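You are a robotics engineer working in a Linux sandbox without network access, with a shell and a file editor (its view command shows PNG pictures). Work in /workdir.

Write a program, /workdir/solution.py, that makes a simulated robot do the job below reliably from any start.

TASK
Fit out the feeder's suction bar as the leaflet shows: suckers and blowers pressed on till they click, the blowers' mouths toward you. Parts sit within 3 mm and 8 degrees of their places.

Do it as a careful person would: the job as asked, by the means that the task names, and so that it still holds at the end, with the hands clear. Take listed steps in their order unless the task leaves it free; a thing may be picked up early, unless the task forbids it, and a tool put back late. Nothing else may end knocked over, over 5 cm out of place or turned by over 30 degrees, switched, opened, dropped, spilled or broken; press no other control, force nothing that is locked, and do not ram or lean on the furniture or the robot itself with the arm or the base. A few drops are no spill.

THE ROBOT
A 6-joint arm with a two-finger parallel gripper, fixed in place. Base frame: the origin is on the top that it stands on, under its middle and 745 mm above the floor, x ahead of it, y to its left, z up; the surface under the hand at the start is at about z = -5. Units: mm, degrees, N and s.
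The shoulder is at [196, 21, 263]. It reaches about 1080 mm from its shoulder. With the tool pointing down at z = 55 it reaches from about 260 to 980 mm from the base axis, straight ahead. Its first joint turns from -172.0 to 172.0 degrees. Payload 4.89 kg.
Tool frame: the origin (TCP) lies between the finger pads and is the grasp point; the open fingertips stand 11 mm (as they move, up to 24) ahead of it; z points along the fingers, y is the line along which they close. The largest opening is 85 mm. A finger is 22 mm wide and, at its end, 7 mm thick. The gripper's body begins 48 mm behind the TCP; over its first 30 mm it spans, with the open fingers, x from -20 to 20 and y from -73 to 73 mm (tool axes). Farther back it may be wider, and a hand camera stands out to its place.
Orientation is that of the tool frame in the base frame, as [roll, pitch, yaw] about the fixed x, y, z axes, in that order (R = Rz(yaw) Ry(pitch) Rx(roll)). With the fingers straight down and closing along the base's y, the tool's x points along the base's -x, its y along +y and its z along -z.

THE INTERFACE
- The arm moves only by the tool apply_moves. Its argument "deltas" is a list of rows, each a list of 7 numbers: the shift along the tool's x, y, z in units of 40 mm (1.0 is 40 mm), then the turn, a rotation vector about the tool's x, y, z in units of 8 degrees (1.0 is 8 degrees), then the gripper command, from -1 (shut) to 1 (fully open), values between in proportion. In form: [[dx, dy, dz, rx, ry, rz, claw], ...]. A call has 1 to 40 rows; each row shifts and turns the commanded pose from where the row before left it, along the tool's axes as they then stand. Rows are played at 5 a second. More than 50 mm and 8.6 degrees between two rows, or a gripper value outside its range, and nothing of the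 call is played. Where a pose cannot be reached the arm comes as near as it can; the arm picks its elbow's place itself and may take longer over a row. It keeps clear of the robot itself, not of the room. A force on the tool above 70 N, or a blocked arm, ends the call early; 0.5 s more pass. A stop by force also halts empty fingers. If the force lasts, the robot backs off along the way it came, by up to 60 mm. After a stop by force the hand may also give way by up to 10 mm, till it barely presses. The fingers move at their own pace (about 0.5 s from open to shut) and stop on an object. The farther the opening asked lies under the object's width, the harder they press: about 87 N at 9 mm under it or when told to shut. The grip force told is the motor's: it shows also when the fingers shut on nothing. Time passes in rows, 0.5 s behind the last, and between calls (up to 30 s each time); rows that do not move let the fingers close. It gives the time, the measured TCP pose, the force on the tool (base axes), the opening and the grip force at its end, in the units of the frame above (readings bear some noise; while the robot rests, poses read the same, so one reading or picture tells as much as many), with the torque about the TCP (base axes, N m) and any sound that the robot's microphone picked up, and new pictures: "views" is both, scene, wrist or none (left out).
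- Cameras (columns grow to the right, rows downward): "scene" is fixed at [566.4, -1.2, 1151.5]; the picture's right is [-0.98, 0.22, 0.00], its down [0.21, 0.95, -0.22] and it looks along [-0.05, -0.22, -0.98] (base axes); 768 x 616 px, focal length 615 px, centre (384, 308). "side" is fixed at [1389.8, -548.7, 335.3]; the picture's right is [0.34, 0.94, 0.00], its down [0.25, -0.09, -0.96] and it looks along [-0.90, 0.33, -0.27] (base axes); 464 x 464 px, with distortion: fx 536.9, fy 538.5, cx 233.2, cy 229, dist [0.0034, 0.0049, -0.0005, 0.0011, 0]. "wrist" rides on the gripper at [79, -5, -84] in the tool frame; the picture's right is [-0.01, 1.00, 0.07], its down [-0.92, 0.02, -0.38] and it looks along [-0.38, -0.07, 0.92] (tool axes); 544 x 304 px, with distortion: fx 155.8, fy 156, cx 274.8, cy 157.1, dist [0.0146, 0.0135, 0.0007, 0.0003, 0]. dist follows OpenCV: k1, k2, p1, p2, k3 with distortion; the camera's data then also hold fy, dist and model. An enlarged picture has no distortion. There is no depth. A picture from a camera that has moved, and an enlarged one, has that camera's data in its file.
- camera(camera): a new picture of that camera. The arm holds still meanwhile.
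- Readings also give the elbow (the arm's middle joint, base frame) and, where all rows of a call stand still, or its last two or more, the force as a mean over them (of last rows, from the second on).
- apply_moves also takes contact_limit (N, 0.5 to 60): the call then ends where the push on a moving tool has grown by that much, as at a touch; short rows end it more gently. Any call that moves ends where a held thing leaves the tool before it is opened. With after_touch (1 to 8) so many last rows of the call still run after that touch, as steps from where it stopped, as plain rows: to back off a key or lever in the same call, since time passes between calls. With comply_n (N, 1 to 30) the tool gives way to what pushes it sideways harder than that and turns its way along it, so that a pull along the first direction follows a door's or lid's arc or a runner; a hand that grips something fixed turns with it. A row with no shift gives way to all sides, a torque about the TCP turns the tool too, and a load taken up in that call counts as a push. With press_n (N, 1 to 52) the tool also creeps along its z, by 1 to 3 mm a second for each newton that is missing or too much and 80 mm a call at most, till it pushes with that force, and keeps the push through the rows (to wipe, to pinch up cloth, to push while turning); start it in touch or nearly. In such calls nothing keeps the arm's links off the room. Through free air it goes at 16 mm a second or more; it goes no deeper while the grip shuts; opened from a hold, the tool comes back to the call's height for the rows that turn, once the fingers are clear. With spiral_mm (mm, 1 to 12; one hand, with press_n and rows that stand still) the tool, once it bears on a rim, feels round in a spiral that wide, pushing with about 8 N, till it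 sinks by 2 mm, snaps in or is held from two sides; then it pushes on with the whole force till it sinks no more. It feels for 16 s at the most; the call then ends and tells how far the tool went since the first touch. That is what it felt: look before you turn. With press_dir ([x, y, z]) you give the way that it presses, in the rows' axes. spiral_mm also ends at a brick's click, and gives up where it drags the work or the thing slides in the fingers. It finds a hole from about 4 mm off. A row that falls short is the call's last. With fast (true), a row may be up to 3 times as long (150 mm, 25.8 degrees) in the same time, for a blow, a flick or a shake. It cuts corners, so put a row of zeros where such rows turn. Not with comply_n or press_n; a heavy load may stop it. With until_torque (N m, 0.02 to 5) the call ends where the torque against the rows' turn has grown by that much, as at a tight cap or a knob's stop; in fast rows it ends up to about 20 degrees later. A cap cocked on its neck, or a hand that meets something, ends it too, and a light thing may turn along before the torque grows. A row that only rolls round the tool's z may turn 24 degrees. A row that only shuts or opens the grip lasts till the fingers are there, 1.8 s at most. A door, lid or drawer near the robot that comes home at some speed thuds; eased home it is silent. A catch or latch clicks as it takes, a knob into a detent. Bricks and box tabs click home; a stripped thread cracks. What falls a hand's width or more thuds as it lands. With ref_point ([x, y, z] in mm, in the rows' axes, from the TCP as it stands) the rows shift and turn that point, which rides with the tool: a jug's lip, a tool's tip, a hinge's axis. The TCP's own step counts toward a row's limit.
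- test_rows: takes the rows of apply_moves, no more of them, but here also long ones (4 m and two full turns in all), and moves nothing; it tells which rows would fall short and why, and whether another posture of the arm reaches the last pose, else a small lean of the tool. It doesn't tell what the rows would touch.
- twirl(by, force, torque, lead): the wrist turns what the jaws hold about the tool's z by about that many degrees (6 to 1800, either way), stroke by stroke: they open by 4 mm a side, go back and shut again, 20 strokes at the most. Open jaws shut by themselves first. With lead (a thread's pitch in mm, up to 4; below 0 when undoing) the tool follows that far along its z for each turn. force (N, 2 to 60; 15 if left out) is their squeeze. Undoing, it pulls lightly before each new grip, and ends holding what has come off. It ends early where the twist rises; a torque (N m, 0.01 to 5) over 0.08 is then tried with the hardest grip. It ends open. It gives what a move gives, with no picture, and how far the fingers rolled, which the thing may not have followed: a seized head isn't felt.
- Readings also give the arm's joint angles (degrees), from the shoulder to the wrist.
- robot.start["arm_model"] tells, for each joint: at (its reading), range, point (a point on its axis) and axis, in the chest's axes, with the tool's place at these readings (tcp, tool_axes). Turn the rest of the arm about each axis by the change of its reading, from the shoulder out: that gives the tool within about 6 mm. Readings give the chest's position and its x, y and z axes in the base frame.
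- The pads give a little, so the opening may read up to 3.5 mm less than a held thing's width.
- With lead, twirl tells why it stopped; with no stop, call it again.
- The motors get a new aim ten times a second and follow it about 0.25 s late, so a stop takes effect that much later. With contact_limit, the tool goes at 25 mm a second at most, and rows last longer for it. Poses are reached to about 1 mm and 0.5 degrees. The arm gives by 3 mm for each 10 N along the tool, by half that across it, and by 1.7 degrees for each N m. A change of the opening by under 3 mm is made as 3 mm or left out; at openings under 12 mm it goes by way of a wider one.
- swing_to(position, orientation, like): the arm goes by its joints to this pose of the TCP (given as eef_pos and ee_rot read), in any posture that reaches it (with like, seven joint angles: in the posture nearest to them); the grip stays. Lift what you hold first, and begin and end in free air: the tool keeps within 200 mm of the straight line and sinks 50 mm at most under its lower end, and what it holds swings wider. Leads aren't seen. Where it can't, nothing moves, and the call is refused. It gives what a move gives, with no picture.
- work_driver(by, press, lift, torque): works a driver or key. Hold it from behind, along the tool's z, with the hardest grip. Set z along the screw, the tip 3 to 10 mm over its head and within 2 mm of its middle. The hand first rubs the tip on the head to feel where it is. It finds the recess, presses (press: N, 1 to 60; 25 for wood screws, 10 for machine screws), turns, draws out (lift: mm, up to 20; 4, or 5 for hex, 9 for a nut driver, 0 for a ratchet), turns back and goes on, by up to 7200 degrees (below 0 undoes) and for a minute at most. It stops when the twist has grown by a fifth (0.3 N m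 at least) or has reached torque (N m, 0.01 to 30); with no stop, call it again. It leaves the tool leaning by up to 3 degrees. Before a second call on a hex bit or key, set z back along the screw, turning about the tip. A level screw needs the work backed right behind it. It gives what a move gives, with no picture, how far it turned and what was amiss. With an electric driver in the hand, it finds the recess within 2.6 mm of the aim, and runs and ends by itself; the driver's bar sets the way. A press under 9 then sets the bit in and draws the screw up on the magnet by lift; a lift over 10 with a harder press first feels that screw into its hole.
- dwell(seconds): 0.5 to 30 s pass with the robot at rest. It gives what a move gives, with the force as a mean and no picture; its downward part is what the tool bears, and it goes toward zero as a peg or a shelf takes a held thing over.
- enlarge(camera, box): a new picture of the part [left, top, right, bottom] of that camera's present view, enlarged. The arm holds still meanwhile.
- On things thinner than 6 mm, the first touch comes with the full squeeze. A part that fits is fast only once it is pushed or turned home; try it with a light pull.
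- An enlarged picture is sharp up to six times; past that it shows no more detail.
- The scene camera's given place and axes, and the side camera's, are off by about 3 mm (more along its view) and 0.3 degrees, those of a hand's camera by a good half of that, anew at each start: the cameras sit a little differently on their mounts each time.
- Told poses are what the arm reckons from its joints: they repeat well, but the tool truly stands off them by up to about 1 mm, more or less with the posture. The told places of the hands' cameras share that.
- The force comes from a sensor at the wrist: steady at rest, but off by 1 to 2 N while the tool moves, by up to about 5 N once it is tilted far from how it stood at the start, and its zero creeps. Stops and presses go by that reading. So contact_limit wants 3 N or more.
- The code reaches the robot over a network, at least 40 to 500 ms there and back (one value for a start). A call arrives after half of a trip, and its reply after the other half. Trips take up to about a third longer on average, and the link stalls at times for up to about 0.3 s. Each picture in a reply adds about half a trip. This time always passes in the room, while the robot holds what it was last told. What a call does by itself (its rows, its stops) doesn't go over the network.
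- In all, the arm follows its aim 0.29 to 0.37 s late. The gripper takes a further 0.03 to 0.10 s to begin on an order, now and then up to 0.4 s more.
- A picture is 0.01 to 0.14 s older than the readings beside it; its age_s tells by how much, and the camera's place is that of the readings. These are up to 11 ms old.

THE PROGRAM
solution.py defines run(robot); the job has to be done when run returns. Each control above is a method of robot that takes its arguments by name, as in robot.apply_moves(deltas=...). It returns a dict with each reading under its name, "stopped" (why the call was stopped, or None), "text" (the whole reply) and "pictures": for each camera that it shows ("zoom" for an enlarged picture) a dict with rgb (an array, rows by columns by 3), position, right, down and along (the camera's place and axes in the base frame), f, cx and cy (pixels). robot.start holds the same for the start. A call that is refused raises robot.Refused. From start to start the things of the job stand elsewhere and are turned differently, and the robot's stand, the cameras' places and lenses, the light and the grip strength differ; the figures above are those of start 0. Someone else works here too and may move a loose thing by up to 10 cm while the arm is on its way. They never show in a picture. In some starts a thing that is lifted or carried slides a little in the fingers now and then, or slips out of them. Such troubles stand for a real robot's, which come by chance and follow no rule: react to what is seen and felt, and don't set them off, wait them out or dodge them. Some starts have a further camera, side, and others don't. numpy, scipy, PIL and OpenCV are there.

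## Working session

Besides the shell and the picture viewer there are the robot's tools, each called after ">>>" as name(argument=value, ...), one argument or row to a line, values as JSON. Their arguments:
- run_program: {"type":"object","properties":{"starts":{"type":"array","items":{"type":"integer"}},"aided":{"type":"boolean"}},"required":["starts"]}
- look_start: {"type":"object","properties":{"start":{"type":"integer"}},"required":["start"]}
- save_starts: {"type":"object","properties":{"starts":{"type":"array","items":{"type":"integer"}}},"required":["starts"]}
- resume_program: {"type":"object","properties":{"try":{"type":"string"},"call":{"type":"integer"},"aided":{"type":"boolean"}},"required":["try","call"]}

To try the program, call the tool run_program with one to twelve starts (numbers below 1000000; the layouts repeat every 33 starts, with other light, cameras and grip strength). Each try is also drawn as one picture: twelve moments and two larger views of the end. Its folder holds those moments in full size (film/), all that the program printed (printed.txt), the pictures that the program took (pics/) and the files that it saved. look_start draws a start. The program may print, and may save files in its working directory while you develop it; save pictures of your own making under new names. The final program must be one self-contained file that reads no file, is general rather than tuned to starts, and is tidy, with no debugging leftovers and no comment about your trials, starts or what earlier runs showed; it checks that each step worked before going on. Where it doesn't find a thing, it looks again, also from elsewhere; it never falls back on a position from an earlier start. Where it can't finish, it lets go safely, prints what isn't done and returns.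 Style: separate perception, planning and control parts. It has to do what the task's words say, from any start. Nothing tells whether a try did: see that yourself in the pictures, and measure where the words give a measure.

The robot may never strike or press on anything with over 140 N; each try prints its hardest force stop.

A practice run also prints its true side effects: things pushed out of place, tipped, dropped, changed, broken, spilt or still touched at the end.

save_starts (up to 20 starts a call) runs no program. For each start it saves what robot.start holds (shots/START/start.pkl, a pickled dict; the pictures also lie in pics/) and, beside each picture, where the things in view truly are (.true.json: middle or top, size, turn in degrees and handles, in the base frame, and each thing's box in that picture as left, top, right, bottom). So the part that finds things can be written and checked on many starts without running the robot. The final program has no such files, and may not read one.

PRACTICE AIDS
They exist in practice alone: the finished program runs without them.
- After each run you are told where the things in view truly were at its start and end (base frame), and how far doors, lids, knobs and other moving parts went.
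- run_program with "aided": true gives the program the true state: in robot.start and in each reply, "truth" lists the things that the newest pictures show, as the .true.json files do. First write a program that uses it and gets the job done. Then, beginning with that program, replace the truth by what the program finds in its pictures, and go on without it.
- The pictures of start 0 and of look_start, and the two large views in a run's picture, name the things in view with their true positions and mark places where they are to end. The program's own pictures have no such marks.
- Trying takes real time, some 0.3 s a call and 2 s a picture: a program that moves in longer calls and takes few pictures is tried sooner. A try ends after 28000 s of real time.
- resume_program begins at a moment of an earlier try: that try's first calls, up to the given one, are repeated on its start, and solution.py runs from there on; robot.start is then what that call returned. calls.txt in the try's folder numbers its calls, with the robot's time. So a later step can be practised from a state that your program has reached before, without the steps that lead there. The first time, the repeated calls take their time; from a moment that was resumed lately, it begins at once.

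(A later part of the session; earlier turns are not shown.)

>>> run_program(
  starts=[1,2,3,4,5,6],
  aided=true,
)

```text
start 1: the program ran to its end; ended at 179 s after 88 calls; force stops 0; side effects: sb block was pushed out of place; picture: runs/011_start1/film.png
truly, at the start (base frame, mm): long brass sleeve middle [589.0, -95.0, 5.0], turned -53.0 degrees; short steel sleeve middle [341.0, 175.0, 0.0], turned -106.0 degrees; long brass sleeve middle [414.0, -93.0, 5.0], turned 117.0 degrees; short steel sleeve middle [423.0, 121.0, 0.0], turned 38.0 degrees; big black sucker middle [-11.0, 399.0, 3.0], turned -109.0 degrees; small blue sucker middle [260.0, -16.0, 3.0], turned -54.0 degrees; red blower middle [497.0, -242.0, 1.0], turned 133.0 degrees; big black sucker middle [137.0, 280.0, 3.0], turned -18.0 degrees; small blue sucker middle [442.0, 159.0, 3.0], turned 64.0 degrees; red blower middle [342.0, -78.0, 1.0], turned 139.0 degrees; leaflet middle [433.0, 377.0, 115.0], turned -30.0 degrees; drier bottle middle [168.0, 626.0, 103.0], turned -65.0 degrees
truly, at the end (base frame, mm): long brass sleeve middle [589.0, -95.0, 5.0], turned -53.0 degrees; short steel sleeve middle [341.0, 175.0, 0.0], turned -106.0 degrees; long brass sleeve middle [414.0, -93.0, 5.0], turned 117.0 degrees; short steel sleeve middle [425.0, 125.0, 0.0], turned 38.0 degrees; big black sucker middle [-11.0, 399.0, 3.0], turned -109.0 degrees; small blue sucker middle [260.0, -16.0, 3.0], turned -54.0 degrees; red blower middle [497.0, -242.0, 1.0], turned 133.0 degrees; big black sucker middle [137.0, 280.0, 3.0], turned -18.0 degrees; small blue sucker middle [442.0, 159.0, 3.0], turned 64.0 degrees; red blower middle [342.0, -78.0, 1.0],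 turned 139.0 degrees; drilled block middle [429.0, 85.0, 1.0], turned 142.0 degrees; spray powder carton middle [711.0, 143.0, 92.0], turned -148.0 degrees; leaflet middle [433.0, 377.0, 115.0], turned -30.0 degrees
long brass sleeve: it has shifted in the fingers
long brass sleeve: it does not show on its seat
long brass sleeve: none is in sight and within reach
long brass sleeve: none is in sight and within reach
long brass sleeve: none is in sight and within reach
long brass sleeve: none is in sight and within reach
long brass sleeve: none is in sight and within reach
long brass sleeve: none is in sight and within reach
long brass sleeve: none is in sight and within reach
long brass sleeve: none is in sight and within reach
long brass sleeve: none is in sight and within reach
long brass sleeve: none is in sight and within reach
long brass sleeve: none is in sight and within reach
long brass sleeve: none is in sight and within reach
long brass sleeve: none is in sight and within reach
long brass sleeve: none is in sight and within reach
long brass sleeve: none is in sight and within reach
long brass sleeve: none is in sight and within reach
long brass sleeve: none is in sight and within reach
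long brass sleeve: none is in sight and within reach
long brass sleeve: none is in sight and within reach
long brass sleeve: none is in sight and within reach
long brass sleeve: none is in sight and within reach
long brass sleeve: none is in sight and within reach
long brass sleeve: none is in sight and within reach
long brass sleeve: none is in sight and within reach
long brass sleeve: none is in sight and within reach
stopping: gave up on the long brass sleeves
not done: a long brass sleeve is not put on; a long brass sleeve is not put on; a short steel sleeve is not put on; a short steel sleeve is not put on; a big black sucker is not put on; a big black sucker is not put on; a small blue sucker is not put on; a small blue sucker is not put on; a red blower is not put on; a red blower is not put on

start 2: the program ran to its end; ended at 166 s after 97 calls; force stops 0; side effects: none; picture: runs/011_start2/film.png
truly, at the start (base frame, mm): long brass sleeve middle [446.0, -590.0, 9.0], turned 73.0 degrees; short steel sleeve middle [109.0, -411.0, 4.0], turned 69.0 degrees; long brass sleeve middle [593.0, -514.0, 9.0], turned 150.0 degrees; short steel sleeve middle [108.0, -546.0, 4.0], turned 30.0 degrees; big black sucker middle [217.0, -624.0, 7.0], turned 54.0 degrees; small blue sucker middle [322.0, -479.0, 7.0], turned -66.0 degrees; red blower middle [282.0, -358.0, 5.0], turned 56.0 degrees; big black sucker middle [497.0, -689.0, 7.0], turned -61.0 degrees; small blue sucker middle [169.0, -564.0, 7.0], turned -153.0 degrees; red blower middle [294.0, -276.0, 5.0], turned -102.0 degrees; leaflet middle [117.0, -794.0, 134.0], turned 149.0 degrees; drilled block middle [-80.0, -403.0, 5.0], turned 170.0 degrees
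truly, at the end (base frame, mm): long brass sleeve middle [365.0, -589.0, 53.0], turned 41.0 degrees; short steel sleeve middle [249.0, -502.0, 48.0], turned 84.0 degrees; long brass sleeve middle [172.0, -445.0, 53.0], turned 74.0 degrees; short steel sleeve middle [108.0, -546.0, 4.0], turned 30.0 degrees; big black sucker middle [217.0, -624.0, 7.0], turned 54.0 degrees; small blue sucker middle [322.0, -479.0, 7.0], turned -66.0 degrees; red blower middle [282.0, -358.0, 5.0], turned 56.0 degrees; big black sucker middle [497.0, -689.0, 7.0], turned -61.0 degrees; small blue sucker middle [169.0, -564.0, 7.0], turned -153.0 degrees; red blower middle [294.0, -276.0, 5.0], turned -102.0 degrees; leather ink dabber middle [472.0, -420.0, 46.0], turned 96.0 degrees; leaflet middle [117.0, -794.0, 134.0], turned 149.0 degrees; drilled block middle [-80.0, -403.0, 5.0], turned 170.0 degrees
short steel sleeve: none is in sight and within reach
short steel sleeve: none is in sight and within reach
short steel sleeve: none is in sight and within reach
short steel sleeve: none is in sight and within reach
short steel sleeve: none is in sight and within reach
short steel sleeve: none is in sight and within reach
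short steel sleeve: none is in sight and within reach
short steel sleeve: none is in sight and within reach
short steel sleeve: none is in sight and within reach
short steel sleeve: none is in sight and within reach
short steel sleeve: none is in sight and within reach
short steel sleeve: none is in sight and within reach
short steel sleeve: none is in sight and within reach
short steel sleeve: none is in sight and within reach
short steel sleeve: none is in sight and within reach
short steel sleeve: none is in sight and within reach
short steel sleeve: none is in sight and within reach
short steel sleeve: none is in sight and within reach
short steel sleeve: none is in sight and within reach
short steel sleeve: none is in sight and within reach
short steel sleeve: none is in sight and within reach
short steel sleeve: none is in sight and within reach
short steel sleeve: none is in sight and within reach
short steel sleeve: none is in sight and within reach
short steel sleeve: none is in sight and within reach
short steel sleeve: none is in sight and within reach
short steel sleeve: none is in sight and within reach
short steel sleeve: none is in sight and within reach
stopping: gave up on the short steel sleeves
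not done: a short steel sleeve is not put on; a big black sucker is not put on; a big black sucker is not put on; a small blue sucker is not put on; a small blue sucker is not put on; a red blower is not put on; a red blower is not put on

start 3: the program ran to its end; ended at 147 s after 90 calls; force stops 0; side effects: none; picture: runs/011_start3/film.png
truly, at the start (base frame, mm): long brass sleeve middle [568.0, 163.0, 10.0], turned 106.0 degrees; short steel sleeve middle [569.0, 115.0, 5.0], turned 121.0 degrees; long brass sleeve middle [477.0, 127.0, 10.0], turned 64.0 degrees; short steel sleeve middle [714.0, 19.0, 5.0], turned -13.0 degrees; big black sucker middle [479.0, -174.0, 8.0], turned 177.0 degrees; small blue sucker middle [433.0, -106.0, 8.0], turned 99.0 degrees; red blower middle [748.0, 114.0, 6.0], turned -69.0 degrees; big black sucker middle [672.0, -104.0, 8.0], turned -16.0 degrees; small blue sucker middle [517.0, 42.0, 8.0], turned -102.0 degrees; red blower middle [304.0, 169.0, 6.0], turned 3.0 degrees; leaflet middle [575.0, -286.0, 127.0], turned -170.0 degrees; drilled block middle [302.0, -111.0, 6.0], turned 41.0 degrees
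truly, at the end (base frame, mm): long brass sleeve middle [659.0, 43.0, 55.0], turned 91.0 degrees; short steel sleeve middle [569.0, 115.0, 5.0], turned 121.0 degrees; long brass sleeve middle [422.0, -15.0, 55.0], turned 32.0 degrees; short steel sleeve middle [713.0, 20.0, 5.0], turned -14.0 degrees; big black sucker middle [479.0, -174.0, 8.0], turned 177.0 degrees; small blue sucker middle [433.0, -106.0, 8.0], turned 99.0 degrees; red blower middle [748.0, 114.0, 6.0], turned -69.0 degrees; big black sucker middle [672.0, -104.0, 8.0], turned -16.0 degrees; small blue sucker middle [517.0, 42.0, 8.0], turned -102.0 degrees; red blower middle [304.0, 169.0, 6.0], turned 3.0 degrees; leaflet middle [575.0, -286.0, 127.0], turned -170.0 degrees; drilled block middle [302.0, -111.0, 6.0], turned 41.0 degrees
short steel sleeve: there is no clear way for the arm
short steel sleeve: there is no clear way for the arm
short steel sleeve: there is no clear way for the arm
short steel sleeve: there is no clear way for the arm
short steel sleeve: there is no clear way for the arm
short steel sleeve: there is no clear way for the arm
short steel sleeve: there is no clear way for the arm
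short steel sleeve: there is no clear way for the arm
short steel sleeve: there is no clear way for the arm
short steel sleeve: there is no clear way for the arm
short steel sleeve: there is no clear way for the arm
short steel sleeve: there is no clear way for the arm
short steel sleeve: there is no clear way for the arm
short steel sleeve: there is no clear way for the arm
short steel sleeve: there is no clear way for the arm
short steel sleeve: there is no clear way for the arm
short steel sleeve: there is no clear way for the arm
short steel sleeve: there is no clear way for the arm
short steel sleeve: there is no clear way for the arm
short steel sleeve: there is no clear way for the arm
short steel sleeve: there is no clear way for the arm
short steel sleeve: there is no clear way for the arm
short steel sleeve: there is no clear way for the arm
short steel sleeve: there is no clear way for the arm
short steel sleeve: there is no clear way for the arm
short steel sleeve: there is no clear way for the arm
short steel sleeve: there is no clear way for the arm
short steel sleeve: there is no clear way for the arm
short steel sleeve: there is no clear way for the arm
stopping: gave up on the short steel sleeves
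not done: a short steel sleeve is not put on; a short steel sleeve is not put on; a big black sucker is not put on; a big black sucker is not put on; a small blue sucker is not put on; a small blue sucker is not put on; a red blower is not put on; a red blower is not put on

start 4: the program ran to its end; ended at 199 s after 100 calls; force stops 0; side effects: none; picture: runs/011_start4/film.png
truly, at the start (base frame, mm): 
truly, at the end (base frame, mm): 
short steel sleeve: none is in sight and within reach
short steel sleeve: none is in sight and within reach
short steel sleeve: none is in sight and within reach
short steel sleeve: none is in sight and within reach
short steel sleeve: none is in sight and within reach
short steel sleeve: none is in sight and within reach
short steel sleeve: none is in sight and within reach
short steel sleeve: none is in sight and within reach
short steel sleeve: none is in sight and within reach
short steel sleeve: none is in sight and within reach
short steel sleeve: none is in sight and within reach
short steel sleeve: none is in sight and within reach
short steel sleeve: none is in sight and within reach
short steel sleeve: none is in sight and within reach
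short steel sleeve: none is in sight and within reach
short steel sleeve: none is in sight and within reach
short steel sleeve: none is in sight and within reach
short steel sleeve: none is in sight and within reach
short steel sleeve: none is in sight and within reach
short steel sleeve: none is in sight and within reach
short steel sleeve: none is in sight and within reach
short steel sleeve: none is in sight and within reach
short steel sleeve: none is in sight and within reach
short steel sleeve: none is in sight and within reach
short steel sleeve: none is in sight and within reach
short steel sleeve: none is in sight and within reach
short steel sleeve: none is in sight and within reach
short steel sleeve: none is in sight and within reach
stopping: gave up on the short steel sleeves
not done: a short steel sleeve is not put on; a big black sucker is not put on; a big black sucker is not put on; a small blue sucker is not put on; a small blue sucker is not put on; a red blower is not put on; a red blower is not put on

start 5: the program ran to its end; ended at 535 s after 359 calls; force stops 0; side effects: none; picture: runs/011_start5/film.png
truly, at the start (base frame, mm): long brass sleeve middle [106.0, -372.0, 5.0], turned 165.0 degrees; short steel sleeve middle [634.0, -462.0, 0.0], turned 75.0 degrees; long brass sleeve middle [755.0, -490.0, 5.0], turned -169.0 degrees; short steel sleeve middle [402.0, -274.0, 0.0], turned 51.0 degrees; big black sucker middle [222.0, -307.0, 3.0], turned 175.0 degrees; small blue sucker middle [571.0, -616.0, 3.0], turned -133.0 degrees; red blower middle [678.0, -221.0, 1.0], turned -29.0 degrees; big black sucker middle [385.0, -180.0, 3.0], turned -82.0 degrees; small blue sucker middle [481.0, -462.0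, 3.0], turned 173.0 degrees; red blower middle [604.0, -438.0, 1.0], turned 141.0 degrees; leaflet middle [443.0, 5.0, 116.0], turned -9.0 degrees; drilled block middle [814.0, -280.0, 1.0], turned -47.0 degrees; feeder spares pack middle [950.0, -84.0, 21.0], turned 15.0 degrees
truly, at the end (base frame, mm): long brass sleeve middle [325.0, -309.0, 51.0], turned -149.0 degrees; short steel sleeve middle [471.0, -340.0, 46.0], turned 76.0 degrees; long brass sleeve middle [567.0, -361.0, 51.0], turned -170.0 degrees; short steel sleeve middle [422.0, -330.0, 46.0], turned 51.0 degrees; big black sucker middle [568.0, -362.0, 75.0], turned -154.0 degrees; small blue sucker middle [422.0, -330.0, 65.0], turned -132.0 degrees; red blower middle [518.0, -359.0, 49.0], turned -12.0 degrees; big black sucker middle [325.0, -308.0, 75.0], turned -97.0 degrees; small blue sucker middle [471.0, -340.0, 65.0], turned 172.0 degrees; red blower middle [372.0, -327.0, 48.0], turned -13.0 degrees; drilled block middle [814.0, -280.0, 1.0], turned -47.0 degrees; leaflet middle [443.0, 5.0, 116.0], turned -9.0 degrees
the suction bar is fitted out

start 6: the program ran to its end; ended at 117 s after 52 calls; force stops 0; side effects: none; picture: runs/011_start6/film.png
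truly, at the start (base frame, mm): long brass sleeve middle [771.0, 435.0, 10.0], turned 74.0 degrees; short steel sleeve middle [331.0, -198.0, 5.0], turned 32.0 degrees; long brass sleeve middle [338.0, 51.0, 10.0], turned -106.0 degrees; short steel sleeve middle [232.0, 148.0, 5.0], turned -114.0 degrees; big black sucker middle [557.0, 1.0, 8.0], turned 49.0 degrees; small blue sucker middle [802.0, 179.0, 8.0], turned -70.0 degrees; red blower middle [413.0, -219.0, 6.0], turned 58.0 degrees; big black sucker middle [501.0, 247.0, 8.0], turned 180.0 degrees; small blue sucker middle [941.0, 233.0, 8.0], turned 36.0 degrees; red blower middle [475.0, -182.0, 6.0], turned -111.0 degrees; steel pile corner middle [526.0, 467.0, 132.0], turned 81.0 degrees
truly, at the end (base frame, mm): long brass sleeve middle [791.0, 481.0, 10.0], turned 70.0 degrees; short steel sleeve middle [331.0, -198.0, 5.0], turned 32.0 degrees; long brass sleeve middle [338.0, 51.0, 10.0], turned -106.0 degrees; short steel sleeve middle [232.0, 148.0, 5.0], turned -114.0 degrees; big black sucker middle [557.0, 1.0, 8.0], turned 49.0 degrees; small blue sucker middle [802.0, 179.0, 8.0], turned -70.0 degrees; red blower middle [413.0, -219.0, 6.0], turned 58.0 degrees; big black sucker middle [501.0, 247.0, 8.0], turned 180.0 degrees; small blue sucker middle [941.0, 233.0, 8.0], turned 36.0 degrees; red blower middle [475.0, -182.0, 6.0], turned -111.0 degrees; steel pile corner middle [526.0, 467.0, 132.0], turned 81.0 degrees; tall can with yellow ink middle [853.0, 570.0, 73.0], turned -12.0 degrees; drier bottle middle [1032.0, 385.0, 108.0], turned -157.0 degrees
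long brass sleeve: the fingers did not get hold of it
long brass sleeve: the long brass sleeve is not where it was seen
long brass sleeve: none is in sight and within reach
long brass sleeve: none is in sight and within reach
long brass sleeve: none is in sight and within reach
long brass sleeve: none is in sight and within reach
long brass sleeve: none is in sight and within reach
long brass sleeve: none is in sight and within reach
long brass sleeve: none is in sight and within reach
long brass sleeve: none is in sight and within reach
long brass sleeve: none is in sight and within reach
long brass sleeve: none is in sight and within reach
long brass sleeve: none is in sight and within reach
long brass sleeve: none is in sight and within reach
long brass sleeve: none is in sight and within reach
long brass sleeve: none is in sight and within reach
long brass sleeve: none is in sight and within reach
long brass sleeve: none is in sight and within reach
long brass sleeve: none is in sight and within reach
long brass sleeve: none is in sight and within reach
long brass sleeve: none is in sight and within reach
long brass sleeve: none is in sight and within reach
long brass sleeve: none is in sight and within reach
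long brass sleeve: none is in sight and within reach
long brass sleeve: none is in sight and within reach
long brass sleeve: none is in sight and within reach
long brass sleeve: none is in sight and within reach
long brass sleeve: none is in sight and within reach
long brass sleeve: none is in sight and within reach
long brass sleeve: none is in sight and within reach
stopping: gave up on the long brass sleeves
not done: a long brass sleeve is not put on; a long brass sleeve is not put on; a short steel sleeve is not put on; a short steel sleeve is not put on; a big black sucker is not put on; a big black sucker is not put on; a small blue sucker is not put on; a small blue sucker is not put on; a red blower is not put on; a red blower is not put on
```

```bash
cd /workdir && ls && wc -l src/* dev/* && cat src/00_head.py src/12_bar.py src/14_arm.py
```

```text
__pycache__
dev
pics
runs
shots
solution.py
src
start0
tools
   157 src/00_head.py
   242 src/12_bar.py
   114 src/14_arm.py
   177 src/20_view.py
    85 src/22_findbar.py
    81 src/24_bench.py
   155 src/26_parts.py
   187 src/30_world.py
   277 src/32_plans.py
   136 src/40_arm.py
   160 src/42_scout.py
   254 src/44_job.py
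    49 dev/common.py
    25 dev/e1.py
    28 dev/e2.py
    34 dev/e3.py
    46 dev/e4.py
    19 dev/e5.py
    45 dev/lib0.py
  2271 total
"""Fit out the feeder's suction bar: sleeves first, then suckers, then blowers.

The file has four parts: models (parts, bar, arm), perception, planning and control.
Lengths are in mm, angles in degrees, forces in N; poses are 4 x 4 matrices in the base frame.
"""
import itertools
from contextlib import suppress
from dataclasses import dataclass, replace
from functools import cached_property, lru_cache

import cv2
import numpy as np
from scipy import ndimage
from scipy.spatial.transform import Rotation

# ======================================================================================
# Models
# ======================================================================================

X, Y, Z = np.eye(3)


def shift(vector):
    pose = np.eye(4)
    pose[:3, 3] = vector
    return pose


def turn(rotation_vector):
    pose = np.eye(4)
    pose[:3, :3] = cv2.Rodrigues(np.radians(np.asarray(rotation_vector, float)))[0]
    return pose


def inverse(pose):
    result = np.eye(4)
    result[:3, :3] = pose[:3, :3].T
    result[:3, 3] = -pose[:3, 3] @ pose[:3, :3]
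    return result


def apply(pose, points):
    return np.asarray(points, float) @ pose[:3, :3].T + pose[:3, 3]


def unit(vectors):
    return vectors / np.maximum(np.linalg.norm(vectors, axis=-1, keepdims=True), 1e-12)


def wrap(angle):
    return (angle + 180.0) % 360.0 - 180.0


def azimuth(vector):
    return np.degrees(np.arctan2(vector[1], vector[0]))


def angle_between(a, b):
    return np.degrees(np.arccos(np.clip(unit(a) @ unit(b), -1, 1)))


def rotation_between(a, b):
    """Rotation vector, in the axes of pose a, that leads to pose b."""
    return Rotation.from_matrix(a[:3, :3].T @ b[:3, :3]).as_rotvec(degrees=True)


def is_near(a, b, limit):
    """Whether two poses differ by less than so many millimetres and degrees."""
    return max(np.linalg.norm(a[:3, 3] - b[:3, 3]), np.linalg.norm(rotation_between(a, b))) < limit


def hand_pose(position, yaw, lean=0.0):
    """Fingers down, the camera's side toward yaw; a lean above zero lifts the camera's side."""
    return shift(position) @ turn(Z * yaw) @ turn(X * 180) @ turn(Y * lean)


def line_of_poses(start, end, step, angle_step=8.0):
    """Poses from start (left out) to end, along a straight line and about one axis."""
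    way, twist = end[:3, 3] - start[:3, 3], rotation_between(start, end)
    count = int(np.ceil(max(np.linalg.norm(way) / step, np.linalg.norm(twist) / angle_step, 1)))
    return [shift(way * k / count) @ start @ turn(twist * k / count) for k in range(1, count + 1)]


def circle(centre, radius, count):
    """A level circle as a contour: rows of a point and the tangent there."""
    a = np.linspace(0, 2 * np.pi, count, endpoint=False)
    out = np.c_[np.cos(a), np.sin(a), 0 * a]
    return np.c_[np.asarray(centre, float) + radius * out, np.cross(Z, out)]


def segment(a, b, spacing):
    """A straight edge as a contour."""
    a, b = np.asarray(a, float), np.asarray(b, float)
    count = max(int(np.linalg.norm(b - a) / spacing), 1)
    t = (np.arange(count)[:, None] + 0.5) / count
    return np.c_[a + t * (b - a), np.tile(unit(b - a), (count, 1))]


def scaled(pose, scale):
    return pose @ np.diag([scale, scale, scale, 1.0])


def signed_length(excess):
    """Distance to a solid from how far a point exceeds each of its bounds; below zero inside."""
    return np.linalg.norm(np.maximum(excess, 0), axis=-1) + np.minimum(excess.max(-1), 0)


class Box:
    """A solid between two corners, given in the axes of a pose."""

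    def __init__(self, pose, corner, opposite):
        corner, opposite = np.asarray(corner, float), np.asarray(opposite, float)
        self.pose = pose @ shift((corner + opposite) / 2)
        self.half = np.abs(opposite - corner) / 2

    def distance(self, points):
        return signed_length(np.abs(apply(inverse(self.pose), points)) - self.half)

    def corners(self, grown=0.0):
        return apply(self.pose, np.array(list(itertools.product((-1, 1), repeat=3))) * (self.half + grown))

    def surface(self, spacing):
        runs = [np.linspace(-1, 1, int(np.ceil(2 * half / spacing)) + 1) for half in self.half]
        grid = np.stack(np.meshgrid(*runs), -1).reshape(-1, 3)
        return apply(self.pose, grid[np.abs(grid).max(1) == 1] * self.half)

    def hides(self, eye, points):
        to_box = inverse(self.pose)
        start = apply(to_box, eye)
        way = apply(to_box, points) - start + 1e-9
        a, b = (-self.half - start) / way, (self.half - start) / way
        enter, leave = np.minimum(a, b).max(-1), np.maximum(a, b).min(-1)
        return (enter < leave) & (enter < 1) & (leave > 0)


class Capsule:
    """A round bar with round ends."""

    def __init__(self, start, end, radius):
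        self.start, self.end, self.radius = np.asarray(start, float), np.asarray(end, float), radius

    def distance(self, points):
        way = self.end - self.start
        along = np.clip((points - self.start) @ way / (way @ way), 0, 1)
        return np.linalg.norm(points - self.start - along[..., None] * way, axis=-1) - self.radius

    def balls(self):
        """Rows of centre and radius that fill it."""
        count = int(np.linalg.norm(self.end - self.start) / self.radius * 2) + 2
        return np.c_[np.linspace(self.start, self.end, count), np.full(count, self.radius)]

    def hides(self, eye, points):
        centres = self.balls()[:, :3] - eye
        ahead = unit(points - eye) @ centres.T
        return np.any((centres ** 2).sum(1) - ahead ** 2 < self.radius ** 2, -1)


@dataclass(frozen=True)
class Seat:
    """A place on the bar: a stem with its bore, or a hole (height zero)."""
    x: float
    height: float
    radius: float
    bore: float


OUTER_STEMS = (Seat(-125, 35, 6.0, 2.4), Seat(125, 35, 6.0, 2.4))
INNER_STEMS = (Seat(-25, 25, 4.5, 1.8), Seat(25, 25, 4.5, 1.8))
HOLES = (Seat(-75, 0, 0.0, 4.2), Seat(75, 0, 0.0, 4.2))
SEATS = OUTER_STEMS + INNER_STEMS + HOLES
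BAR_HALF_LENGTH, BAR_HALF_WIDTH, BAR_HEIGHT = 150.0, 18.0, 46.0
NIPPLE = np.array([165.0, 0.0, -13.0])
ROUGH_BENCH_LEVEL, USUAL_SCALE = -5.0, 0.97


class Bar:
    """The suction bar. Origin: the middle of its top. x points to the hose nipple, and -y is the
    label's side, which faces the leaflet's reader. All parts share the bar's scale."""

    def __init__(self, pose, scale):
        self.pose, self.scale = pose, scale
        self.frame = scaled(pose, scale)
        self.centre = pose[:3, 3]
        self.bench_level = self.centre[2] - BAR_HEIGHT * scale

    @staticmethod
    @lru_cache
    def contour():
        """The edges of the top face, the holes and the bores of the stems."""
        corners = np.array([[1, 1, 0], [-1, 1, 0], [-1, -1, 0], [1, -1, 0]]) * [BAR_HALF_LENGTH, BAR_HALF_WIDTH, 0]
        edges = [segment(corners[k - 1], corners[k], 8 if k % 2 else 3) for k in range(4)]
        return np.vstack(edges + [circle((seat.x, 0, seat.height), seat.bore, 20) for seat in SEATS])

    @cached_property
    def boxes(self):
        spans = [((-BAR_HALF_LENGTH, -BAR_HALF_WIDTH, -26), (BAR_HALF_LENGTH, BAR_HALF_WIDTH, 0)),
                 (NIPPLE - (15, 8, 8), NIPPLE + (15, 8, 8))]
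        for x in (-100, 100):
            spans += [((x - 14, -50, -BAR_HEIGHT), (x + 14, 50, -37)),
                      ((x - 5, -44, -37), (x + 5, 44, -33)),
                      ((x - 12, -26, -37), (x + 12, 26, -8))]
        spans += [((s.x - s.radius, -s.radius, 0), (s.x + s.radius, s.radius, s.height)) for s in SEATS if s.height]
        return [Box(self.pose, *(np.array(span, float) * self.scale)) for span in spans]

    def moved(self, way):
        return Bar(shift(way) @ self.pose, self.scale)

    def home(self, kind, seat):
        """The pose of a part that is fitted as the leaflet shows, a mouth toward the label's side."""
        return self.pose @ shift(np.array([seat.x, 0, kind.home_height]) * self.scale) @ turn(Z * -90)

    def misfit(self, part, seat):
        """How far a part on a seat has yet to go down, and by what angle it has yet to turn."""
        home = self.home(part.kind, seat)
        angle = wrap(azimuth(home[:3, 0]) - azimuth(part.pose[:3, 0]))
        return part.pose[2, 3] - home[2, 3], angle * part.kind.has_mouth


@dataclass(frozen=True)
class Kind:
    """A kind of part: a turned shape about z, with its origin in the face that it is seated on."""
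    name: str
    colour: str
    outline: tuple       # (z, radius) from the bottom up
    hollow: tuple        # (z, radius) of the empty space inside
    rims: tuple          # (z, radius) of the circles that show as edges
    grip: tuple          # (z, radius) of the band that the fingers take
    seats: tuple
    home_height: float   # of its origin over the bar's top
    lying_tilt: float    # of its axis when it lies on its side
    clicks: bool = False
    soft: bool = False
    has_mouth: bool = False

    @property
    def reversible(self):
        return not self.clicks

    @property
    def height(self):
        return self.outline[-1][0]

    @property
    def travel(self):
        """How far it goes down from meeting its seat to being home."""
        return self.seats[0].height - self.home_height - self.outline[0][0]

    @property
    def spread(self):
        """Roughly the radius that it covers on the bench."""
        return self.grip[1] * (2 if self.has_mouth else 1)


def sleeve_kind(name, colour, radius, bore, length, seats):
    hollow = ((0, bore + 0.8), (0.8, bore), (length - 0.8, bore), (length, bore + 0.8))
    return Kind(name, colour, ((0, radius), (length, radius)), hollow,
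                ((0.5, radius), (length - 0.5, radius), *hollow[1:3]), (length / 2, radius), seats, 0, 90)


def sucker_kind(name, colour, cup, neck, sleeve):
    socket = sleeve.seats[0].radius + 0.6
    return Kind(name, colour, ((0, neck), (7, neck), (14, cup), (22, cup)),
                ((0, socket), (9, socket), (9.1, 0), (14.9, 0), (15, cup - 1.5), (22, cup - 1.5)),
                ((0, socket), (0, neck), (14, cup), (22, cup), (22, cup - 1.5), (15, 1.9)),
                (18, cup), sleeve.seats, sleeve.height, np.degrees(np.arctan2(14, cup - neck)),
                clicks=True, soft=True)


BRASS_SLEEVE = sleeve_kind("long brass sleeve", "brass", 11, 6.4, 26, OUTER_STEMS)
STEEL_SLEEVE = sleeve_kind("short steel sleeve", "steel", 9, 4.9, 16, INNER_STEMS)
BLACK_SUCKER = sucker_kind("big black sucker", "black", 18, 10.5, BRASS_SLEEVE)
BLUE_SUCKER = sucker_kind("small blue sucker", "blue", 14, 9, STEEL_SLEEVE)
BLOWER = Kind("red blower", "red", ((-14, 3.6), (-0.01, 3.6), (0, 8), (34, 8)), ((-14, 0), (34, 0)),
              ((-14, 3), (0.3, 8), (33.3, 8)), (8, 8), HOLES, 0, 90, clicks=True, has_mouth=True)
LEAFLET_ORDER = (BRASS_SLEEVE, STEEL_SLEEVE, BLACK_SUCKER, BLUE_SUCKER, BLOWER)

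# The blower's fan-shaped mouth points along its x; on the bench the fan props it up a little.
MOUTH_X, MOUTH_HALF_WIDTH, MOUTH_Z, MOUTH_LIFT = (6.3, 24.0), (5.0, 11.0), (25.0, 32.0), 7.0
MOUTH_CORNERS = np.array([[(x, side * w, MOUTH_Z[k]) for side, k in ((1, 0), (1, 1), (-1, 1), (-1, 0))]
                          for x, w in zip(MOUTH_X, MOUTH_HALF_WIDTH)])


def is_inside(kind, points, skin):
    """Whether points in a part's own axes lie deeper than skin in its material."""
    x, y, z = np.moveaxis(points, -1, 0)
    radius = np.hypot(x, y)
    outer = np.minimum(*(np.interp(z + dz, *zip(*kind.outline), left=0, right=0) for dz in (-skin, skin)))
    inner = np.maximum(*(np.interp(z + dz, *zip(*kind.hollow)) for dz in (-skin, skin)))
    inside = (radius < outer - skin) & (radius >= inner)
    if kind.has_mouth:
        inside |= ((x > 0) & (x < MOUTH_X[1] - skin) & (z > MOUTH_Z[0] + skin) & (z < MOUTH_Z[1] - skin)
                   & (np.abs(y) < np.interp(x, MOUTH_X, MOUTH_HALF_WIDTH) - skin))
    return inside


@lru_cache
def creases(kind):
    """All sharp edges of a part, as a contour."""
    edges = [circle((0, 0, z), r, int(4 * r) + 4) for z, r in kind.rims]
    if kind.has_mouth:
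        root, tip = MOUTH_CORNERS
        edges += [segment(a, tip[k], 1.5) for k in range(4) for a in (root[k], tip[k - 1])]
    return np.vstack(edges)


def visible_contour(kind, eye):
    """The edges and outlines of a part that are seen from a point in its own axes."""
    edges = [creases(kind)]
    for (z0, r0), (z1, r1) in zip(kind.outline, kind.outline[1:]):
        grazing = (r0 + (r1 - r0) / (z1 - z0) * (eye[2] - z0)) / max(np.hypot(*eye[:2]), 1e-6)
        if z1 - z0 > 1 and abs(grazing) < 1:
            for a in np.arctan2(eye[1], eye[0]) + np.arccos(grazing) * np.array([-1, 1]):
                out = np.array([np.cos(a), np.sin(a), 0])
                edges.append(segment(out * r0 + Z * z0, out * r1 + Z * z1, 1.5))
    contour = np.vstack(edges)
    sight = contour[:, None, :3] + unit(eye - contour[:, None, :3]) * np.geomspace(0.7, 45, 24)[:, None]
    return contour[~is_inside(kind, sight, 0.15).any(1)]


@lru_cache
def convex_pieces(kind):
    """Point sets whose hulls together make up a part."""
    rings = [circle((0, 0, z), r, 20)[:, :3] for z, r in kind.outline]
    pieces = [np.vstack(pair) for pair in zip(rings, rings[1:])]
    return pieces + [MOUTH_CORNERS.reshape(-1, 3)] * kind.has_mouth


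@lru_cache
def resting_poses(kind):
    """The ways in which a part can rest on a level top, its grip band over the origin."""
    turns = [turn(Y * kind.lying_tilt)]
    if kind.has_mouth:
        turns = [turns[0] @ turn(Z * side * (90 + MOUTH_LIFT)) for side in (1, -1)]
    else:
        turns.insert(0, np.eye(4))
    if not kind.reversible:
        turns.append(turn(Y * 180))
    centred = [rotation @ shift(-Z * kind.grip[0]) for rotation in turns]
    return [shift(-Z * apply(pose, np.vstack(convex_pieces(kind)))[:, 2].min()) @ pose for pose in centred]


class Part:
    """A part of some kind at a pose."""

    def __init__(self, kind, pose, scale):
        self.kind, self.pose, self.scale = kind, pose, scale
        self.frame = scaled(pose, scale)
        self.axis = pose[:3, 2]
        self.grip_point = apply(self.frame, Z * kind.grip[0])
        self.middle = apply(self.frame, Z * kind.height / 2)
        self.top = apply(self.frame, Z * kind.height)
        self.width = 2 * kind.grip[1] * scale

    @classmethod
    def resting(cls, kind, rest, spot, yaw, scale):
        return cls(kind, scaled(scaled(shift(spot) @ turn(Z * yaw), scale) @ rest, 1 / scale), scale)

    def at(self, pose):
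        return Part(self.kind, pose, self.scale)

    def moved(self, way):
        return self.at(shift(way) @ self.pose)

    def turned(self, rotation_vector):
        """Turned about its middle."""
        return self.at(shift(self.middle) @ turn(rotation_vector) @ shift(-self.middle) @ self.pose)

    @property
    def tilt(self):
        return angle_between(self.axis, Z)

    @cached_property
    def points(self):
        return apply(self.frame, np.vstack(convex_pieces(self.kind)))

    def contour_from(self, eye):
        return visible_contour(self.kind, apply(inverse(self.pose), eye) / self.scale)

    def mouth_distance(self, points):
        x, y, z = np.moveaxis(apply(inverse(self.pose), points) / self.scale, -1, 0)
        excess = np.stack([np.maximum(MOUTH_X[0] - x, x - MOUTH_X[1]), np.maximum(MOUTH_Z[0] - z, z - MOUTH_Z[1]),
                           np.abs(y) - np.interp(x, MOUTH_X, MOUTH_HALF_WIDTH)], -1)
        return self.scale * signed_length(excess)

    def distance(self, points):
        local = apply(inverse(self.pose), points) / self.scale
        radius, z = np.hypot(local[..., 0], local[..., 1]), local[..., 2]
        nearest = self.mouth_distance(points) if self.kind.has_mouth else np.inf
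        for (z0, r0), (z1, r1) in zip(self.kind.outline, self.kind.outline[1:]):
            excess = np.stack([radius - max(r0, r1), np.maximum(z0 - z, z - z1)], -1)
            nearest = np.minimum(nearest, self.scale * signed_length(excess))
        return nearest

    def hides(self, eye, points):
        way = unit(points - eye)
        reach = np.minimum(way @ (self.middle - eye), np.linalg.norm(points - eye, axis=-1) - 12)
        return np.any([self.distance(eye + way * (reach + d)[..., None]) < 1 for d in (-12, -6, 0, 6, 11)], 0)


FULL_OPENING, FINGER_HALF_WIDTH, FINGER_REACH = 85.0, 11.0, 24.0
STAND_PLATE = Box(np.eye(4), (-122, -222, 55), (154, 130, 102))
STAND = (STAND_PLATE, Box(np.eye(4), (-122, -122, -20), (122, 122, 55)),
         Capsule((-80, -170, 100), (-80, -170, 1200), 40), Capsule((60, 0, 150), (60, 0, 280), 75))


@lru_cache
def finger_boxes(opening):
    """The pads, their backings and the linkage behind them, in tool axes."""
    inner = opening / 2
    tip = np.interp(opening, (30, 50, 70, FULL_OPENING), (FINGER_REACH, 21.7, 17, 11))
    spans = [(FINGER_HALF_WIDTH, inner, inner + 7, tip, tip - 38), (8, inner, inner + 13, tip - 3, tip - 38),
             (19.5, inner, inner + 15, tip - 37, tip - 78), (14, inner, inner + 31, tip - 42, tip - 60),
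             (14, inner, inner + 42, tip - 60, tip - 78), (20, 0, 61 + 0.3 * inner, tip - 76, -100)]
    return [Box(np.eye(4), (-x, side * y0, z0), (x, side * y1, z1))
            for x, y0, y1, z0, z1 in spans for side in (1, -1)]


class Hand:
    """The gripper's shape, with the camera on one side and a housing on the other."""

    def __init__(self, camera_pose):
        self.camera_pose = camera_pose
        self.eye = camera_pose[:3, 3]
        camera = self.eye - 16 * camera_pose[:3, 2]
        housing = Box(np.eye(4), (-57, -18, -73), (-20, 18, -120)).surface(12)
        self._rigid = np.vstack([np.c_[housing, np.zeros(len(housing))], [[*camera, 24]],
                                 Capsule(camera, (35, 0, -125), 12).balls(),
                                 Capsule((0, 0, -120), (0, 0, -200), 43).balls()])
        self._balls = {}

    def balls(self, opening):
        """Rows of centre and radius that cover the hand, in tool axes."""
        opening = round(opening)
        if opening not in self._balls:
            skin = np.vstack([box.surface(5 if k < 4 else 11) for k, box in enumerate(finger_boxes(opening))])
            self._balls[opening] = np.vstack([np.c_[skin, np.zeros(len(skin))], self._rigid])
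        return self._balls[opening]

    @staticmethod
    def blockers(pose, opening):
        return [Box(pose @ box.pose, -box.half - 1, box.half + 1) for box in finger_boxes(round(opening))]


class Kinematics:
    """The six-joint arm, elbow up, with its lengths taken from the robot's own arm model."""
    MOVING = [0, 1, 3, 4, 5, 6]

    def __init__(self, start):
        model = start["arm_model"]
        point, across = np.array(model["point"], float), np.array(model["axis"][1])
        self.root = point[0] + start["chest position"]
        self.upper, self.fore = (np.linalg.norm(np.cross(point[k + 1] - point[k], across)) for k in (2, 3))
        self.shoulder_side, self.fore_side, self.wrist_side = ((point[k] - point[0]) @ across for k in (1, 4, 5))
        to_tool, tool_axis = model["tcp"] - point[5], np.array(model["axis"][6])
        self.hand = to_tool @ tool_axis
        self.wrist = np.linalg.norm(np.cross(to_tool, tool_axis))
        self.limits = np.array(model["range"], float)[self.MOVING] + [4, -4]
        self.limits[2] = 14, 153     # keep away from the stretched and the folded elbow
        self.limits[4] = 22, 158     # and from the stretched wrist

    def _chain(self, joints):
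        """The arm plane's normal, elbow and forearm's end in that plane, and the tool's pose."""
        swing, shoulder, elbow, nod, sway, roll = joints
        plane = shift(self.root) @ turn(Z * swing)
        at_elbow = plane @ turn(Y * shoulder) @ shift(Z * self.upper)
        at_wrist = at_elbow @ turn(Y * elbow) @ shift(Z * self.fore)
        tool = (at_wrist @ turn(Y * -nod) @ shift((self.wrist, self.wrist_side, 0)) @ turn(X * (90 - sway))
                @ turn(Y * 180) @ turn(Z * roll) @ shift(Z * self.hand))
        return plane[:3, 1], at_elbow[:3, 3], at_wrist[:3, 3], tool

    def pose(self, joints):
        return self._chain(joints)[3]

    def links(self, joints):
        """Shoulder, upper arm, forearm and the three wrist housings."""
        side, elbow, wrist, tool = self._chain(joints)
        corner, head = wrist + side * self.wrist_side, apply(tool, -Z * self.hand)
        return [Capsule(self.root, self.root + side * (self.shoulder_side + 20), 66),
                Capsule(self.root + side * self.shoulder_side, elbow + side * self.shoulder_side, 58),
                Capsule(elbow + side * self.fore_side, wrist + side * self.fore_side, 48),
                Capsule(wrist - side * 25, corner, 46),
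                Capsule(corner + unit(corner - head) * 30, head, 46),
                Capsule(head - tool[:3, 2] * 30, head + tool[:3, 2] * 40, 46)]

    def joints(self, pose):
        """The joint angles that reach a pose, or None."""
        x_axis, z_axis = pose[:3, 0], pose[:3, 2]
        head = pose[:3, 3] - z_axis * self.hand - self.root
        radius = np.hypot(*head[:2])
        if radius < self.wrist_side + 40:
            return None
        swing = np.arctan2(head[1], head[0]) - np.arcsin(self.wrist_side / radius)
        out, side = np.array([np.cos(swing), np.sin(swing), 0]), np.array([-np.sin(swing), np.cos(swing), 0])
        pitch = np.arctan2(-z_axis @ out, -z_axis[2])
        link = out * np.cos(pitch) - Z * np.sin(pitch)
        wrist = head - link * self.wrist
        u, v = wrist @ out, wrist[2]
        bend = (u * u + v * v - self.upper ** 2 - self.fore ** 2) / (2 * self.upper * self.fore)
        if abs(bend) > 1:
            return None
        elbow = np.arccos(bend)
        shoulder = np.arctan2(u, v) - np.arctan2(self.fore * np.sin(elbow), self.upper + self.fore * bend)
        joints = np.degrees([swing, shoulder, elbow, shoulder + elbow - pitch,
                             np.arccos(np.clip(z_axis @ side, -1, 1)),
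                             np.arctan2(pose[:3, 1] @ link, -x_axis @ link)])
        return joints if np.all((joints > self.limits[:, 0]) & (joints < self.limits[:, 1])) else None

    def within_reach(self, position, nearest, farthest):
        """The position moved straight toward or away from the first joint into a range of distances."""
        out = (position - self.root) * (1, 1, 0)
        return position - out + unit(out) * np.clip(np.linalg.norm(out), nearest, farthest)
```

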